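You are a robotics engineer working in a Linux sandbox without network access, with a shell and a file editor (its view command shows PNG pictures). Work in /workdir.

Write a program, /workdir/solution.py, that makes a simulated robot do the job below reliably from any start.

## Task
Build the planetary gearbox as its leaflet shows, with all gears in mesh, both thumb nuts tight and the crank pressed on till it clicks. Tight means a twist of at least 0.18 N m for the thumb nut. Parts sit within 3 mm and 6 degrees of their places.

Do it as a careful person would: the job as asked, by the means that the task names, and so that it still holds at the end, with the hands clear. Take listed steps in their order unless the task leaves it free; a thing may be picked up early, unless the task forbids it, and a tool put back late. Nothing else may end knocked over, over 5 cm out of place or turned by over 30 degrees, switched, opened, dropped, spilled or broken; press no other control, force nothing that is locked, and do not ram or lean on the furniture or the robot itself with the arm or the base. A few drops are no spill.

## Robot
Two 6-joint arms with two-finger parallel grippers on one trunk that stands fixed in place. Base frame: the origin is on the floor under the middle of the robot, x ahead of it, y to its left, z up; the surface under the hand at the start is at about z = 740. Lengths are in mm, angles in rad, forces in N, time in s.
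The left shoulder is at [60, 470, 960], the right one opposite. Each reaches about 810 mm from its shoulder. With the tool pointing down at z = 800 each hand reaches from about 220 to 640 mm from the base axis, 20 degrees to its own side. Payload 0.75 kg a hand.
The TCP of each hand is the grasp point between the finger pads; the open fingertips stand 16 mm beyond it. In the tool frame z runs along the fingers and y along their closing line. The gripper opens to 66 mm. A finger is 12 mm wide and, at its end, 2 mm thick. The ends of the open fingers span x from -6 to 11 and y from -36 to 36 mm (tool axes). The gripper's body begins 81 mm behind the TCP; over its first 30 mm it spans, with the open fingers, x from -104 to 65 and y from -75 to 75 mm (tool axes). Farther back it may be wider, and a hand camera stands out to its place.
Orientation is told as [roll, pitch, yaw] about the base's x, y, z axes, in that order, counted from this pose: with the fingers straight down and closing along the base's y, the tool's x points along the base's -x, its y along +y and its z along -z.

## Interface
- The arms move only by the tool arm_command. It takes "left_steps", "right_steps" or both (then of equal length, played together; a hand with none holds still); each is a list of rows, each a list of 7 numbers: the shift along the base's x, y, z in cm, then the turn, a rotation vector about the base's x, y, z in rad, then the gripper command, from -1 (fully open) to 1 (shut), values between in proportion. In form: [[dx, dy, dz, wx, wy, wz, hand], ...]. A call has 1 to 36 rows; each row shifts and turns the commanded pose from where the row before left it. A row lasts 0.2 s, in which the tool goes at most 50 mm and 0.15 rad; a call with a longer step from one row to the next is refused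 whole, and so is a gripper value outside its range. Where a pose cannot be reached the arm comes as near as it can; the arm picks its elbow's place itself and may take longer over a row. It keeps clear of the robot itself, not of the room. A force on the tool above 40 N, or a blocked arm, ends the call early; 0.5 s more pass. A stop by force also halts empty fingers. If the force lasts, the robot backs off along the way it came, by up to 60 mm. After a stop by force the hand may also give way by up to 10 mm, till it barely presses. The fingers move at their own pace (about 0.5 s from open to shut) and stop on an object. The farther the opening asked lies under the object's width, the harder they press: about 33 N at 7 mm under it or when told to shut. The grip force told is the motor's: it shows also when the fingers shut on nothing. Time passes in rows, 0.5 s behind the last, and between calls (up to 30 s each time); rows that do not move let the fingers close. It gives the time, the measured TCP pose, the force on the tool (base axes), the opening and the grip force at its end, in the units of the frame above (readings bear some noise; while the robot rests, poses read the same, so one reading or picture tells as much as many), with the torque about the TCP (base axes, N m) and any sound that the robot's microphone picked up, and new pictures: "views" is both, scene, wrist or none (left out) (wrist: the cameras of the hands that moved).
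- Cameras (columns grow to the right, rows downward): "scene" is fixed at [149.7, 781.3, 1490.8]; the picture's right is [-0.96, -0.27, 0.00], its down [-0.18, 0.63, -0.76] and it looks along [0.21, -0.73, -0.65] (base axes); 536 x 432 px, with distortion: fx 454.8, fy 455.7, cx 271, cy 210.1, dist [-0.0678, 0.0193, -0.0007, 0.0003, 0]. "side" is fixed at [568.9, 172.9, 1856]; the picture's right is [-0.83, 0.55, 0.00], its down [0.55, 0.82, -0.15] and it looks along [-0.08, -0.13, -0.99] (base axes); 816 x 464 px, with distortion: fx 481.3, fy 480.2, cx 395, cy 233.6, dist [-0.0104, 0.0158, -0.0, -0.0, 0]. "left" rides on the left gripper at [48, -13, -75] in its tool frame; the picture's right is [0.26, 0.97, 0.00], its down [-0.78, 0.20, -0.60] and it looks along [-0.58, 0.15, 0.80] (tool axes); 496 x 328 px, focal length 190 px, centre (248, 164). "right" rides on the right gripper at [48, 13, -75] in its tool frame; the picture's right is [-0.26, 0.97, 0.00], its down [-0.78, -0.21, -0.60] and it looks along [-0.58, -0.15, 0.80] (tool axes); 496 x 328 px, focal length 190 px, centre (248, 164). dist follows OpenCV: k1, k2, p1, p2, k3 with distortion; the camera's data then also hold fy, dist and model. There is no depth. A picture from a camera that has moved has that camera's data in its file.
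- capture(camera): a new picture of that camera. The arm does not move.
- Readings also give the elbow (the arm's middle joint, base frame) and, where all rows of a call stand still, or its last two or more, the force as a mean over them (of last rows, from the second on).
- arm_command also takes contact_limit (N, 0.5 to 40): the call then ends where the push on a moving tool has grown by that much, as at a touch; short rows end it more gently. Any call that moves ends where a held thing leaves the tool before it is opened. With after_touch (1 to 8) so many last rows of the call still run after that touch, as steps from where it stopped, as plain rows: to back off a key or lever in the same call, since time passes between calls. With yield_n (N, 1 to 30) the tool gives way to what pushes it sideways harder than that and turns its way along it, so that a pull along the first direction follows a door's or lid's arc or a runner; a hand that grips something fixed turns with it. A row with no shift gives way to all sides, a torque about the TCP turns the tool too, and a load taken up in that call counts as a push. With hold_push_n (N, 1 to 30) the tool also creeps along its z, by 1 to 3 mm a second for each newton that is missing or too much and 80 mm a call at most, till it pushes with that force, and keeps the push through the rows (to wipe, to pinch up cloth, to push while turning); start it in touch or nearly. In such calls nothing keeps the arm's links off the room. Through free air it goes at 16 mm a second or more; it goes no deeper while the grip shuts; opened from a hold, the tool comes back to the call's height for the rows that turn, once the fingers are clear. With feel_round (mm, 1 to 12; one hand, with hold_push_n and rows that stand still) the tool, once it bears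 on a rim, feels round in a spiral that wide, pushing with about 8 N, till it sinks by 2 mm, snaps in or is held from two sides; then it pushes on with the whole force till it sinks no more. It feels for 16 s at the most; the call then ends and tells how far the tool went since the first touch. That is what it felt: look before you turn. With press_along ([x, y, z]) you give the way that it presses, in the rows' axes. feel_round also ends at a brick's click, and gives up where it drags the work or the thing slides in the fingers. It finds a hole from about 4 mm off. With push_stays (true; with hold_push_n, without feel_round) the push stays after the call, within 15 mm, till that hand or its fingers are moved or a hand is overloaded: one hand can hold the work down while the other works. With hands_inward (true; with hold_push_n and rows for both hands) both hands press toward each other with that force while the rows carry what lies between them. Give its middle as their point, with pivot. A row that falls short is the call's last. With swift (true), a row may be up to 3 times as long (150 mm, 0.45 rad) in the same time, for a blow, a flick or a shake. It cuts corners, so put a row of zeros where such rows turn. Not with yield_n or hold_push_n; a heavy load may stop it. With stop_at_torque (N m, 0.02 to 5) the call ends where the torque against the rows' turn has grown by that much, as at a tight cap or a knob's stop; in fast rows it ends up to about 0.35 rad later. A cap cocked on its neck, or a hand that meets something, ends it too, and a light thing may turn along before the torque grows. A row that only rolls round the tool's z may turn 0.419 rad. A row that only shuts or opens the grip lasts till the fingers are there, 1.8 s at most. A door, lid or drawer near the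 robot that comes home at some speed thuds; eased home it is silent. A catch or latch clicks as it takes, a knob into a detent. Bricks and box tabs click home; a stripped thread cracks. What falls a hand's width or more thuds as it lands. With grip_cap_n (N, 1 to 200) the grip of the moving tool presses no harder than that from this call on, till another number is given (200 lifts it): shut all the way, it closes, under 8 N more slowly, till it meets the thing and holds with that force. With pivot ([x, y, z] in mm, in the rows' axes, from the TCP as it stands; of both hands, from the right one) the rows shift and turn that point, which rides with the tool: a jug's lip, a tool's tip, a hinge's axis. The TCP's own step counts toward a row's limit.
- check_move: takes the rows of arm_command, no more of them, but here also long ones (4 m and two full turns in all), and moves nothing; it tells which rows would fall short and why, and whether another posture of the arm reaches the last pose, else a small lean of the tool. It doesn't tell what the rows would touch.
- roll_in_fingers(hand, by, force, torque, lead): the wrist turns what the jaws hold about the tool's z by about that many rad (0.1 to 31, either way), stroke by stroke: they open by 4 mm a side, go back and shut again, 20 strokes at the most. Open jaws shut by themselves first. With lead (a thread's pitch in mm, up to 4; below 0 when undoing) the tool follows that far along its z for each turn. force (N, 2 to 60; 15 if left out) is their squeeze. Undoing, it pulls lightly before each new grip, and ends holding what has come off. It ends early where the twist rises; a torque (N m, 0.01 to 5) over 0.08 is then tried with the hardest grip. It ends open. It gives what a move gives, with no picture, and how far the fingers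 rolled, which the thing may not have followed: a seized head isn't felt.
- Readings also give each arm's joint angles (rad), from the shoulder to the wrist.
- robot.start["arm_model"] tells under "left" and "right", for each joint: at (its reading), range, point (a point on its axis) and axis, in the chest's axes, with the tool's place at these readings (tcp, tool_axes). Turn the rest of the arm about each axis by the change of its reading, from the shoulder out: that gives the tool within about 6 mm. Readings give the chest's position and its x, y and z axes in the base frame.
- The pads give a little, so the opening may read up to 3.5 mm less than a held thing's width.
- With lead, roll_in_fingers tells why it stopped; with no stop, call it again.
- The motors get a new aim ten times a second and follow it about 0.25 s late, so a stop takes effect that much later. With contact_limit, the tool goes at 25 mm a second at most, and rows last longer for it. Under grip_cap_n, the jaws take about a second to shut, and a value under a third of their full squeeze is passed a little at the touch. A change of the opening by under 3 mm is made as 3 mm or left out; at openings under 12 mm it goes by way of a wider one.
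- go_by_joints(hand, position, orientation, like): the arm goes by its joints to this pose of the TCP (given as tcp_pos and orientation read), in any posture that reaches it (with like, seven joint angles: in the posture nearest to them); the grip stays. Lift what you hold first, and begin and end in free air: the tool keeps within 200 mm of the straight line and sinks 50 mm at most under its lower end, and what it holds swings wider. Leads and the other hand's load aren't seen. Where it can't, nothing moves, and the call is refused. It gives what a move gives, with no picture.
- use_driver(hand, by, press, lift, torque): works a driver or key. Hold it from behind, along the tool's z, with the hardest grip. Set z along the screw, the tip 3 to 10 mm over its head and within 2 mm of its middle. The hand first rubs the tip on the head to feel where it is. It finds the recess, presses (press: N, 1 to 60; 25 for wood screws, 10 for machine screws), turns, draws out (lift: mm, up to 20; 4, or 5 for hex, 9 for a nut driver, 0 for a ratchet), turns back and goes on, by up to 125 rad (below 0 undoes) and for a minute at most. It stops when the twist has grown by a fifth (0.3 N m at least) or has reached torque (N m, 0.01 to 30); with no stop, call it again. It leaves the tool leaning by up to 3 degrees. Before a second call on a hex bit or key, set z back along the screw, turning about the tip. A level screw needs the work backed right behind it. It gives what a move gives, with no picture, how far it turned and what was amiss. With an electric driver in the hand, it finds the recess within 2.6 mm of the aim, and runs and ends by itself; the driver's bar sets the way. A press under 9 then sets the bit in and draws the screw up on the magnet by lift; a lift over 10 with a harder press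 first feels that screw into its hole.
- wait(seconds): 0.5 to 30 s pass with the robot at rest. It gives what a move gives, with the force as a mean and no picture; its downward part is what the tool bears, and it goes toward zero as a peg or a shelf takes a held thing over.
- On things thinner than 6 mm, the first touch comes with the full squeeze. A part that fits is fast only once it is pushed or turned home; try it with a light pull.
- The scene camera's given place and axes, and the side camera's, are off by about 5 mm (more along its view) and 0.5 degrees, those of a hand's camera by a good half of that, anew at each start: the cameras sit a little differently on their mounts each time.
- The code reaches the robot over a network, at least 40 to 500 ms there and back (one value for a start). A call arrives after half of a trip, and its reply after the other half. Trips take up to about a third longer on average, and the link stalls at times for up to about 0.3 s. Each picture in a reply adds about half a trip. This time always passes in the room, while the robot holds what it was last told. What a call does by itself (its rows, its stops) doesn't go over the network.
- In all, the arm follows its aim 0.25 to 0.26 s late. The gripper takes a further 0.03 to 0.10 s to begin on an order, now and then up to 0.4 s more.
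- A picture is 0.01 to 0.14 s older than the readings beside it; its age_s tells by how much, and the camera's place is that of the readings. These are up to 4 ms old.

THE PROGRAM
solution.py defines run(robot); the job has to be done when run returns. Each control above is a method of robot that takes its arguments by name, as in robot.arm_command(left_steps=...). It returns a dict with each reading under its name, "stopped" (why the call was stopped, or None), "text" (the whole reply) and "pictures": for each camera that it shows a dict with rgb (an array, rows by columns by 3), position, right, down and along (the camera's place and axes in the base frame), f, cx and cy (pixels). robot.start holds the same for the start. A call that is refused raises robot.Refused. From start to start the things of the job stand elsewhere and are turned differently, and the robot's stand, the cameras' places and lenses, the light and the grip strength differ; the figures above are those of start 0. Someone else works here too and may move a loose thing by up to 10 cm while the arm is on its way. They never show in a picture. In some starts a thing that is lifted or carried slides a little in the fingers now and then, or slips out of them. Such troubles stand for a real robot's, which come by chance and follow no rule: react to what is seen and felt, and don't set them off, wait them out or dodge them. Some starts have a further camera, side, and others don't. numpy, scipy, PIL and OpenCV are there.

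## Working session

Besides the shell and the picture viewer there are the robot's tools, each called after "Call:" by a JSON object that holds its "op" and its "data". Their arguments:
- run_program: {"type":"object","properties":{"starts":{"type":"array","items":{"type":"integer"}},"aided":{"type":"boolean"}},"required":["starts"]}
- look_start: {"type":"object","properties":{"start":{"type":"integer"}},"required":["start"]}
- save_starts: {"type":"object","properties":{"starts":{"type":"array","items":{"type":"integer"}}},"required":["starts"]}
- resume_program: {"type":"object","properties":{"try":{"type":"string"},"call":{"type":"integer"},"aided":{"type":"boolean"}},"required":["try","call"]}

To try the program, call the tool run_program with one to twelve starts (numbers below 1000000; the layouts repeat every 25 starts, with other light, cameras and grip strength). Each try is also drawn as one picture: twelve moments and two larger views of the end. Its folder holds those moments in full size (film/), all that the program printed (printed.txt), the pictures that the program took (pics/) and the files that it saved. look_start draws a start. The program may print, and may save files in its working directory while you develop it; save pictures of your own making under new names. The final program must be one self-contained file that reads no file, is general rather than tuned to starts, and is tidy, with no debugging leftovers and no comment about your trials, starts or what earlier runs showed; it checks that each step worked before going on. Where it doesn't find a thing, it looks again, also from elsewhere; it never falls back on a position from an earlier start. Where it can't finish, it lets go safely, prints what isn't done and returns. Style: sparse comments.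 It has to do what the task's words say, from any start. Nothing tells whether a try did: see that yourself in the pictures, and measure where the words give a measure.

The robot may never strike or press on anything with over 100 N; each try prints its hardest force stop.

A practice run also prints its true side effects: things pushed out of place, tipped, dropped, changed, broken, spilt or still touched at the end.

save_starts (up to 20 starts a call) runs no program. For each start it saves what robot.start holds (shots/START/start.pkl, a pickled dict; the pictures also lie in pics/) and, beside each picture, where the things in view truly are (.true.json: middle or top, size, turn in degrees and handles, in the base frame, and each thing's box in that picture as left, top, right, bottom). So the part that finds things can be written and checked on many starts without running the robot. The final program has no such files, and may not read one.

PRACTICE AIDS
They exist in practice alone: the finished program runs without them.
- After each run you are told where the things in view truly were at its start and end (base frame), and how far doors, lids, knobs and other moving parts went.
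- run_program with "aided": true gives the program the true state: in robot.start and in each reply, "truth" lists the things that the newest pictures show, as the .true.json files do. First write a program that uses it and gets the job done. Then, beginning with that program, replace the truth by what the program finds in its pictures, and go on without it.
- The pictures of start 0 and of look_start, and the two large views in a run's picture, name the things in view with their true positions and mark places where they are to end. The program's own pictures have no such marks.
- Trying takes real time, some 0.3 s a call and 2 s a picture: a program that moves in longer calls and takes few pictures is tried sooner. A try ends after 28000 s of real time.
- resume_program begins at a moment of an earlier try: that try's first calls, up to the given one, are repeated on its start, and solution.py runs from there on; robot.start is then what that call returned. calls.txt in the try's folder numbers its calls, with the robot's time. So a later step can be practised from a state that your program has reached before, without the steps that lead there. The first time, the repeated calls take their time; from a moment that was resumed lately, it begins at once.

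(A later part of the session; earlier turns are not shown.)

View /workdir/dev/v/a.png

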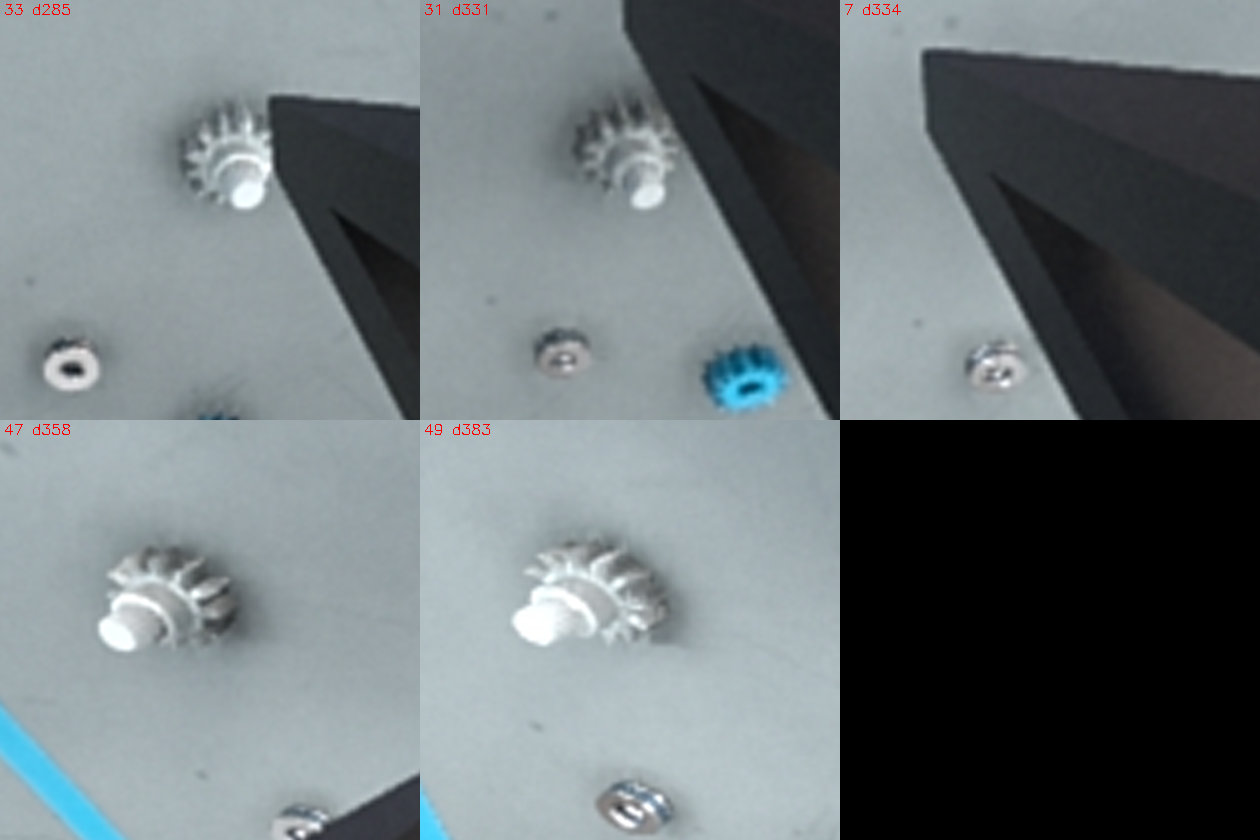

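```bash
cd /workdir && wc -l src/* && cat src/f_find.py
```

```text
   97 src/a_geom.py
  135 src/b_shape.py
   50 src/c_parts.py
  162 src/d_vision.py
  288 src/e_arm.py
  224 src/f_find.py
  401 src/g_bench.py
  474 src/h_job.py
 1831 total


# ---------------------------------------------------------------- finding things

AREA = np.array([[200.0, -700.0], [840.0, 620.0]])
GRID = 2.5
LEAFLET_HALF = 212.0


def top_view(pic, image, height, box):
    """The image laid on a level plane, with x down the rows, and where that is valid."""
    x, y = (np.arange(a, b, GRID) for a, b in box.T)
    P = np.dstack([*np.meshgrid(x, y, indexing="ij"), np.full((len(x), len(y)), TABLE + height)])
    eye = pic.eye
    Q = apply(inv(eye), P)
    uv = pic.project(Q)
    steep = eye[2, 3] - P[..., 2] > 0.5 * norm(Q, axis=2)
    valid = (steep & (Q[..., 2] > 20) & pic.inside(uv)) * (sample(pic.free, uv) > 0.9)
    return sample(image, uv), valid.astype(np.float32)


def correlate(image, kernel):
    return cv2.filter2D(image, -1, kernel.astype(np.float32), borderType=cv2.BORDER_CONSTANT)


def mean_under(image, valid, kernel, least):
    seen = correlate(valid, kernel)
    return np.where(seen > least * kernel.sum(), correlate(image * valid, kernel) / np.maximum(seen, 1e-3), np.nan)


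def grid_round(radius, yaw):
    steps = np.arange(-int(radius / GRID), int(radius / GRID) + 1) * GRID
    return np.dstack([*np.meshgrid(steps, steps, indexing="ij"), np.zeros((len(steps),) * 2)]) @ rot_z(yaw)


@functools.lru_cache(None)
def stencil(name, rest, yaw):
    """Masks of a part from above, and of the table round it."""
    shape = SHAPES[name]
    flat = grid_round(norm(np.maximum(-shape.low, shape.high)[:2]) + 22, yaw)
    inside = np.any([shape.holds(apply(inv(RESTS[name][rest]), flat + z * UP)) for z in range(2, 30, 2)], 0)
    away = cv2.distanceTransform((~inside).astype(np.uint8), cv2.DIST_L2, 3) * GRID
    return inside, (away > 7) & (away < 16)


def window(mask, pad):
    i, j = np.nonzero(mask)
    return np.s_[max(i.min() - pad, 0):i.max() + pad, max(j.min() - pad, 0):j.max() + pad]


def plate_scores(pic, box):
    """How well the picture's edges follow the base plate's outline, for each yaw."""
    grey, valid = top_view(pic, pic.rgb.mean(2), 5, box)
    valid = cv2.erode(valid, np.ones((3, 3)))
    if valid.any():
        part = window(valid, 15)
        dy, dx = cv2.split(slopes(cv2.GaussianBlur(grey[part], (0, 0), 0.7)))
        edge = ((dx + 1j * dy) ** 2 / (dx ** 2 + dy ** 2 + 0.012 ** 2)) * valid[part]
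        for yaw in np.arange(0, PI, 7.5 * DEG):
            x, y, _ = np.abs(grid_round(100, yaw)).transpose(2, 0, 1)
            ends, sides = (np.abs(x - 78) < 5) & (y < 52), (np.abs(y - 55) < 5) & (x < 75)
            along = correlate((edge * np.exp(-2j * yaw)).real.astype(np.float32), 1.0 * ends - sides)
            yield part, 0, yaw, 1.8 * along / (ends | sides).sum()


def stencil_scores(pic, name, box):
    """How well the picture's paint fills the part's outline with bare table round it."""
    layers = np.dstack([pic.paint(SHAPES[name].paint or "metal"), pic.paint("table")])
    layers, valid = top_view(pic, layers, min(0.6 * SHAPES[name].high[2], 14), box)
    solid = cv2.erode(layers[..., 0] * valid, np.ones((3, 3))) > 0.6
    if solid.sum() > 8:
        part = window(solid, len(stencil(name, 0, 0.0)[0]) // 2)
        paint, table = cv2.split(layers[part])
        yaws = np.arange(0, PERIOD[name], 12 * DEG) if PERIOD[name] > 1 else [0.0]
        for rest, yaw in itertools.product(range(len(RESTS[name])), yaws):
            inside, outside = stencil(name, rest, yaw)
            clutter = mean_under(paint + 0.6 * (1 - table), valid[part], outside, 0.35)
            yield part, rest, yaw, mean_under(paint, valid[part], inside, 0.55) - clutter


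def candidates(pic, name, box):
    """Rough footings at which the picture may show such a part."""
    best = np.zeros((*np.ceil((box[1] - box[0]) / GRID).astype(int), 3))
    for part, rest, yaw, score in plate_scores(pic, box) if name == "base" else stencil_scores(pic, name, box):
        better = score > best[part][..., 0]
        best[part][better] = np.c_[score[better], np.tile([rest, yaw], (better.sum(), 1))]
    clear = int(max(SHAPES[name].high[0], 22) / GRID)
    for _ in range(COUNT[name] + 2):
        i, j = np.unravel_index(best[..., 0].argmax(), best.shape[:2])
        score, rest, yaw = best[i, j]
        if score < 0.45:
            break
        yield flat_pose(*(box[0] + GRID * np.array([i, j])), yaw=yaw), int(rest), score
        best[max(i - clear, 0):i + clear + 1, max(j - clear, 0):j + clear + 1, 0] = 0


class Sighting:
    """A part on the table in one picture; the fit is that of its footing, a level frame."""

    def __init__(self, pic, name, rest, fit):
        self.arm, self.q, self.name, self.rest, self.fit = pic.arm, pic.q, name, rest, fit
        self.weight = max(fit.score - 0.3, 0) * fit.share * min(1.0, 250 / norm(fit.T[:3, 3]))

    @property
    def T(self):
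        return self.arm.eye(self.q) @ self.fit.T

    @property
    def spot(self):
        """Where the line of sight meets the table."""
        eye, p = self.arm.eye(self.q)[:3, 3], self.T[:3, 3]
        return (eye + (p - eye) * (eye[2] - TABLE) / (eye[2] - p[2]))[:2]


def sight(pic, name, footing, rest, doubt, reaches=(7, 4, 2), screens=()):
    """The best fit of a part near that footing; doubt is that of its height, in mm."""
    parts, back = [(SHAPES[name], RESTS[name][rest])], inv(pic.eye)
    spread = [20, 20, doubt, doubt * 0.006, doubt * 0.006, 0.3]
    starts = [flat_pose(0, 0, 0, a) for a in ((0, -0.17, 0.17) if PERIOD[name] == PI / 6 else (0,))]
    if name == "bearing":
        starts += [pose(polar(3, a)) for a in np.arange(4) * PI / 2]
    screens = [(shape, back @ T) for shape, T in screens]
    fits = [fit_pose(pic, parts, back @ footing @ start, spread, screens, reaches, back @ on_table(footing) @ start) for start in starts]
    return Sighting(pic, name, rest, max(fits, key=lambda fit: fit.score))


def detect(pic, names, doubt, near=None, within=320.0):
    centre = pic.eye[:2, 3] if near is None else near[:2]
    box = np.clip([centre - within, centre + within], *AREA)
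    for name in names:
        for footing, rest, rough in candidates(pic, name, box):
            seen = sight(pic, name, footing, rest, doubt)
            seen.weight *= min(rough, 0.8) / 0.8
            if seen.weight > 0.03:
                yield seen


def gather(sightings, gate):
    """Groups sightings by part, the best supported group first."""
    groups = []
    for seen in sorted(sightings, key=lambda s: -s.weight):
        spot = seen.spot
        for group, centre in groups:
            if group[0].name == seen.name and norm(spot - centre) < gate:
                group.append(seen)
                break
        else:
            groups.append(([seen], spot))
    return sorted((group for group, _ in groups), key=lambda group: -sum(s.weight for s in group))


def choose(groups, wanted):
    """The best groups, so many of each name, that don't stand in one another. Painted parts go first."""
    chosen = []
    for group in sorted(groups, key=lambda g: g[0].name in METAL):
        name, T = group[0].name, group[0].T
        if sum(g[0].name == name for g in chosen) < wanted.get(name, 0) and not any(overlap(name, T, g[0].name, g[0].T) for g in chosen):
            chosen.append(group)
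    return chosen


def overlap(name, T, other, U):
    def covers(name, T, point):
        p = apply(inv(T), point)[:2]
        return ((p > SHAPES[name].low[:2] - 8) & (p < SHAPES[name].high[:2] + 8)).all()
    return covers(name, T, U[:3, 3]) or covers(other, U, T[:3, 3])


def calibrate(arms, groups, rounds=4):
    """Finds the arms' errors from groups of sightings of parts that stood still. Gives their footings."""
    m = len(Arm.DOUBT)
    places = np.array([[*g[0].spot, yaw_of(g[0].T)] for g in groups])
    for k in range(rounds):
        size = m * len(arms) + places.size
        H = np.diag(np.r_[np.tile(Arm.DOUBT, len(arms)), np.tile([100, 100, 1.0], len(groups))] ** -2.0)
        b = -H @ np.r_[np.concatenate([arm.errors for arm in arms]), np.zeros(places.size)]
        for i, group in enumerate(groups):
            for seen in (s for s in group if s.rest == group[0].rest):
                arm, T = seen.arm, seen.T
                twist = wrap(yaw_of(T) - places[i, 2], PERIOD[seen.name] or 1e-9)
                r = offset(flat_pose(*places[i, :2], yaw=yaw_of(T) - twist), T)
                J = np.zeros((6, size))
                first = m * arms.index(arm)
                for j, step in enumerate(np.diag(Arm.DOUBT * 1e-3)):
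                    J[:, first + j] = offset(T, arm.eye(seen.q, arm.errors + step) @ seen.fit.T) / step[j]
                first = m * len(arms) + 3 * i
                J[:3, first:first + 2], J[5, first + 2] = -T[:2, :3].T, -1
                local = np.r_[np.full(3, 0.6 + 0.004 * norm(seen.fit.T[:3, 3])), np.full(3, 0.4 * DEG)]
                W = np.linalg.inv(np.linalg.inv(seen.fit.info * 40 / seen.fit.count + 1e-6 * np.eye(6)) + np.diag(local ** 2))
                W /= 1 + (r @ W @ r) / (12 * 4 ** max(rounds - 2 - k, 0))
                H += J.T @ W @ J
                b -= J.T @ W @ r
        step = np.linalg.solve(H, b)
        for a, arm in enumerate(arms):
            arm.errors = arm.errors + step[m * a:m * a + m]
        places += step[m * len(arms):].reshape(-1, 3)
    return [flat_pose(x, y, yaw=yaw) for x, y, yaw in places]


def mosaic(pics, paint, box):
    views = [top_view(pic, pic.paint(paint), 0, box) for pic in pics]
    return sum(image * valid for image, valid in views) / np.maximum(sum(valid for _, valid in views), 1)


def find_edge(pics):
    """The x of the table's near edge."""
    box = np.array([[200.0, -260.0], [360.0, 260.0]])
    bare = np.percentile(mosaic(pics, "table", box), 60, axis=1)
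    return box[0, 0] + GRID * np.flatnonzero(np.r_[True, bare < 0.5 * bare.max()])[-1]


def find_leaflet(pics):
    """The middle of the leaflet's lower edge, with x pointing behind it, or None."""
    paper = mosaic(pics, "paper", AREA)[int(350 / GRID):]
    best = 0.25, None
    for yaw in np.arange(-40, 41, 2) * DEG:
        x, y, _ = grid_round(LEAFLET_HALF + 35, yaw).transpose(2, 0, 1)
        on = (x > 0) & (x < 22) & (np.abs(y) < LEAFLET_HALF)
        off = (x > -25) & (x < 10) & (np.abs(y) < LEAFLET_HALF + 25) & ~on
        score = correlate(paper, on / on.sum() - off / off.sum())
        i, j = np.unravel_index(score.argmax(), score.shape)
        if score[i, j] > best[0]:
            best = score[i, j], flat_pose(*(AREA[0] + [350, 0] + GRID * np.array([i, j])), yaw=yaw)
    return best[1]
```

```bash
cd /workdir && cat src/a_geom.py src/b_shape.py src/c_parts.py
```

```text
"""Builds the planetary gearbox with two soft arms, guided by the hand cameras."""
import functools
import itertools

import cv2
import numpy as np
from scipy.spatial import ConvexHull
from scipy.spatial.transform import Rotation

PI = np.pi
DEG = PI / 180
TABLE = 740.0
UP = np.array([0.0, 0.0, 1.0])
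DOWN = np.diag([-1.0, 1.0, -1.0])
norm = np.linalg.norm


# ---------------------------------------------------------------- poses

def rot(w):
    return cv2.Rodrigues(np.asarray(w, float))[0]


def rotvec(R):
    axis = np.array([R[2, 1] - R[1, 2], R[0, 2] - R[2, 0], R[1, 0] - R[0, 1]]) / 2
    cosine = (np.trace(R) - 1) / 2
    return unit(axis) * np.arctan2(norm(axis), cosine) if cosine > -0.9 else Rotation.from_matrix(R).as_rotvec()


def rot_y(a):
    return rot([0, a, 0])


def rot_z(a):
    return rot([0, 0, a])


def pose(p=(0, 0, 0), R=None):
    T = np.eye(4)
    T[:3, 3] = p
    if R is not None:
        T[:3, :3] = R
    return T


def flat_pose(x, y, z=TABLE, yaw=0.0):
    return pose([x, y, z], rot_z(yaw))


def inv(T):
    return pose(-T[:3, :3].T @ T[:3, 3], T[:3, :3].T)


def apply(T, P):
    return np.asarray(P, float) @ T[:3, :3].T + T[:3, 3]


def nudged(T, x):
    """T shifted by x[:3] and turned by x[3:], in its own axes."""
    return T @ pose(x[:3], rot(x[3:]))


def offset(A, B):
    D = inv(A) @ B
    return np.r_[D[:3, 3], rotvec(D[:3, :3])]


def shifted(T, d):
    return pose(d) @ T


def turned(T, w, about):
    return pose(about) @ pose(R=rot(w)) @ pose(-np.asarray(about, float)) @ T


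def unit(v):
    return v / (norm(v, axis=-1, keepdims=True) + 1e-12)


def wrap(a, period=2 * PI):
    return (a + period / 2) % period - period / 2


def heading(v):
    return np.arctan2(v[1], v[0])


def yaw_of(T):
    return heading(T[:, 0])


def on_table(T):
    return flat_pose(*T[:2, 3], yaw=yaw_of(T))


def polar(r, a):
    return np.array([r * np.cos(a), r * np.sin(a), 0.0])


# ---------------------------------------------------------------- shapes

class Shape:
    """A part made of upright cylinders (x, y, r, z0, z1), convex blocks and bores.

    It keeps sample points along its edges, and voxels to tell what it hides."""
    CELL = 0.5

    def __init__(self, paint, rounds=(), blocks=(), bores=(), metal=(), spacing=1.6):
        self.paint, self.spacing = paint, spacing
        self.rounds = [(*c, True) for c in rounds] + [(*c, False) for c in metal]
        corners = [np.array([[x - r, y - r, z0], [x + r, y + r, z1]]) for x, y, r, z0, z1, _ in self.rounds]
        corners = np.vstack(corners + list(blocks))
        self.low, self.high = corners.min(0), corners.max(0)
        self.origin = self.low - 2 * self.CELL
        self.solid = np.zeros(((self.high - self.origin) / self.CELL).astype(int) + 3, bool)
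        edges = []
        for x, y, r, z0, z1, painted in self.rounds:
            self._fill_round(x, y, r, z0, z1, True)
            edges += [self._rim(x, y, r, z0, 1, -1, painted), self._rim(x, y, r, z1, 1, 1, painted)]
        cut = [(x, y, r, z0, z1, False) for x, y, r, z0, z1 in bores]
        for c in cut:
            self._fill_round(*c)
        for block in blocks:
            edges += self._add_block(block)
        for c in cut:
            if c[2] < 20:
                self._fill_round(*c)
        for x, y, r, z0, z1 in bores:
            edges += [self._rim(x, y, r, z0, -1, -1, True), self._rim(x, y, r, z1, -1, 1, True)]
        edges = np.vstack(edges)
        P, N1, N2 = edges[:, :3], edges[:, 6:9], edges[:, 9:12]
        free = ~self.holds(P + 0.7 * N1 - 0.3 * N2) & ~self.holds(P + 0.7 * N2 - 0.3 * N1)
        blunt = (N1 * N2).sum(1) > 0.5
        self.edges = edges[np.where(blunt, ~self.holds(P + 0.6 * unit(N1 + N2)), free)]
        sides = [self._rim(x, y, r, z, 1, 1, 0)[:, :3] for x, y, r, z0, z1, _ in self.rounds for z in np.arange(z0 + 4, z1, 6)]
        skin = np.vstack([self.edges[:, :3], *sides])
        self.skin = skin[np.unique((skin / 3).round(), axis=0, return_index=True)[1]]

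    def _cells(self, low, high):
        a, b = ((np.array([low, high]) - self.origin) / self.CELL).astype(int)
        box = tuple(slice(max(i, 0), min(j + 1, n)) for i, j, n in zip(a, b, self.solid.shape))
        axes = [(np.arange(s.start, s.stop) + 0.5) * self.CELL + o for s, o in zip(box, self.origin)]
        return self.solid[box], np.meshgrid(*axes, indexing="ij", sparse=True)

    def _fill_round(self, x, y, r, z0, z1, value):
        cells, (X, Y, Z) = self._cells([x - r, y - r, z0], [x + r, y + r, z1])
        cells[((X - x) ** 2 + (Y - y) ** 2 < r * r) & (Z > z0) & (Z < z1)] = value

    def _rim(self, x, y, r, z, outward, upward, painted):
        a = np.linspace(0, 2 * PI, max(16, int(2 * PI * r / self.spacing)), endpoint=False)
        c, s, o = np.cos(a), np.sin(a), np.zeros(len(a))
        return np.c_[x + r * c, y + r * s, o + z, -s, c, o, outward * c, outward * s, o, o, o, o + upward, o + painted]

    def _add_block(self, V):
        hull = ConvexHull(V)
        cells, (X, Y, Z) = self._cells(V.min(0), V.max(0))
        inside = True
        for a, b, c, d in np.unique(hull.equations.round(5), axis=0):
            inside = inside & (a * X + b * Y + c * Z + d < 0)
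        cells |= inside
        edges = []
        for i, others in enumerate(hull.neighbors):
            for j in others[others > i]:
                n1, n2 = hull.equations[i, :3], hull.equations[j, :3]
                if n1 @ n2 < 0.99:
                    a, b = V[np.intersect1d(hull.simplices[i], hull.simplices[j])]
                    n = int(norm(b - a) / self.spacing + 0.3)
                    along = (np.arange(n)[:, None] + 0.5) / max(n, 1)
                    edges.append(np.c_[a + along * (b - a), np.tile(np.r_[unit(b - a), n1, n2, 1], (n, 1))])
        return edges

    def holds(self, P):
        i = ((P - self.origin) / self.CELL).astype(np.int32)
        np.clip(i, 0, np.array(self.solid.shape, np.int32) - 1, out=i)
        return self.solid[i[..., 0], i[..., 1], i[..., 2]]

    def blocks_rays(self, eye, P, beyond=False):
        """Whether the part lies on the way from the eye to each point (or behind it)."""
        length = norm(P - eye, axis=1)
        D = (P - eye) / length[:, None] + 1e-9
        a, b = (self.low - eye) / D, (self.high - eye) / D
        near, far = np.maximum(np.minimum(a, b).max(1), 0), np.maximum(a, b).min(1)
        near, far = (np.maximum(near, length), far) if beyond else (near, np.minimum(far, length))
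        hit = np.zeros(len(P), bool)
        k = np.flatnonzero(far > near)
        if len(k):
            n = int(min((far - near)[k].max() / 0.9, 70)) + 2
            t = near[k, None] + (far - near)[k, None] * np.linspace(0, 1, n)
            hit[k] = self.holds(eye + t[..., None] * D[k, None]).any(1)
        return hit

    def outline(self, eye):
        """The edge points seen from the eye: place, tangent, outward direction, and whether
        the part's paint ends there."""
        rows = [self.edges]
        for x, y, r, z0, z1, painted in self.rounds:
            d = eye[:2] - [x, y]
            if norm(d) > r + 1:
                z = np.arange(z0 + 1, z1 - 0.5, self.spacing)
                for side in (-1, 1):
                    n = polar(1, heading(d) + side * np.arccos(r / norm(d)))
                    toward = 0.1 * np.r_[unit(d), 0]
                    row = np.r_[x + r * n[0], y + r * n[1], 0, UP, n + toward, n - toward, painted]
                    rows.append(row + np.outer(z, np.eye(13)[2]))
        E = np.vstack(rows)
        view = unit(eye - E[:, :3])
        f1, f2 = (E[:, 6:9] * view).sum(1), (E[:, 9:12] * view).sum(1)
        rim = (f1 > 0) != (f2 > 0)
        crease = (np.minimum(f1, f2) > 0.15) & ((E[:, 6:9] * E[:, 9:12]).sum(1) < 0.3)
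        keep = (rim | crease) & (np.abs((E[:, 3:6] * view).sum(1)) < 0.97)
        E, view, rim = E[keep], view[keep], rim[keep]
        P, mean = E[:, :3], unit(E[:, 6:9] + E[:, 9:12])
        out = unit(np.cross(E[:, 3:6], view))
        out *= np.where((out * mean).sum(1) < 0, -1, 1)[:, None]
        probe = P + 0.6 * np.where(rim[:, None], out, mean)
        seen = ~self.blocks_rays(eye, probe)
        border = rim & (E[:, 12] > 0) & ~self.blocks_rays(eye, probe + 0.3 * out, beyond=True)
        return P[seen], E[seen, 3:6], out[seen], border[seen]


def slab(outline, z0, z1):
    return np.array([[x, y, z] for z in (z0, z1) for x, y in outline], float)


def around(block, n):
    return [block @ rot_z(2 * PI * k / n).T for k in range(n)]


def tooth(root, tip, root_half, tip_half, height, point, drop):
    """A tooth on the x axis, with pointed ends."""
    flanks = slab([(root, -root_half), (root, root_half), (tip, -tip_half), (tip, tip_half)], point, height - point)
    return np.vstack([flanks, [[root, 0, 0], [root, 0, height], [tip, 0, drop], [tip, 0, height - drop]]])


# ---------------------------------------------------------------- the parts

STUD_X, STUD_TOP = 62.0, 92.0
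PLATE = np.array([77.3, 54.3])
PINS = np.array([polar(30, k * 2 * PI / 3) for k in range(3)])
CARRIERS, METAL = ("green", "red"), ("sun", "bearing")


def cuboid(x, y, z0, z1):
    return slab([(-x, -y), (x, -y), (x, y), (-x, y)], z0, z1)


def teeth(height):
    return around(tooth(11.5, 17.1, 2.2, 0.6, height, 1.4, 0.9), 12)


def carrier_arms(z0, z1):
    return around(slab([(5, -12), (5, 12), (37.3, -6.3), (37.3, 6.3)], z0, z1), 3)


def at_pins(z0, z1):
    return [(x, y, 5, z0, z1) for x, y, _ in PINS]


def at_studs(r, z0, z1):
    return [(x, 0, r, z0, z1) for x in (-STUD_X, STUD_X)]


SHAPES = dict(
    base=Shape(None, [*at_studs(8.6, 10, 31), *at_studs(2.5, 31, 82), *at_studs(2.5, 82, STUD_TOP), (0, 0, 4.8, 10, 65)],
               [cuboid(*PLATE, 4, 10)], spacing=2.5),
    bearing=Shape(None, [(0, 0, 11.8, 0, 3.1), (0, 0, 10.6, 3.1, 5.9), (0, 0, 11.8, 5.9, 9)],
                  bores=[(0, 0, 5.3, 0, 8), (0, 0, 6, 8, 9)], spacing=1.0),
    planet=Shape("yellow", [(0, 0, 12, 0, 14)], teeth(14), [(0, 0, 5.2, 0, 14)], spacing=1.3),
    ring=Shape("blue", [(0, 0, 54.5, 0, 20), *at_studs(8.3, 0, 20)], around(tooth(48.3, 43, 3.1, 0.7, 20, 1.8, 0.6), 36),
               [(0, 0, 47.8, 0, 20), *at_studs(3.9, 0, 20)], spacing=2.2),
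    green=Shape("green", [(0, 0, 23.7, 0, 12), (0, 0, 16, 12, 17)], carrier_arms(12, 17), [(0, 0, 5.2, 0, 17)], at_pins(17, 29)),
    red=Shape("red", [(0, 0, 12, 0, 15), (0, 0, 16, 15, 20)], carrier_arms(15, 20) + teeth(16), [(0, 0, 5.2, 0, 20)], at_pins(20, 32.2)),
    sun=Shape(None, [(0, 0, 12, 0, 15), (0, 0, 9, 15, 25), (0, 0, 6, 25, 36)], teeth(15), spacing=1.3),
    bridge=Shape("glossy black", [], [cuboid(72, 18, 0, 8)], [(0, 0, 9.5, 0, 8), *at_studs(3.2, 0, 8)], spacing=2.0),
    nut=Shape("glossy black", [(0, 0, 12.5, 4, 14)], [], [(0, 0, 3.3, 0, 14)], [(0, 0, 8, 0, 4)], spacing=1.0),
    crank=Shape("orange", [(0, 0, 12, 0, 11.5), (34.2, 0, 8.2, 0, 7.8), (34.2, 0, 7, 7.8, 30.4)],
                [slab([(8, -8.4), (8, 8.4), (34.2, -8.2), (34.2, 8.2)], 0, 7.8)], [(0, 0, 6.4, 0, 11.5)], spacing=1.2))
PERIOD = dict(base=PI, bearing=0, planet=PI / 6, ring=PI, green=2 * PI / 3, red=2 * PI / 3, sun=PI / 6, bridge=PI, nut=0, crank=2 * PI)
COUNT = dict(base=1, bearing=1, planet=6, ring=2, green=1, red=1, sun=1, bridge=1, nut=2, crank=1)
# How the parts can lie on the table: upright, but the crank also on either side.
RESTS = {name: [np.eye(4)] for name in SHAPES}
RESTS["crank"] += [pose([0, 0, 12], rot_y(6.8 * DEG) @ rot([side * 92 * DEG, 0, 0])) for side in (-1, 1)]
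```

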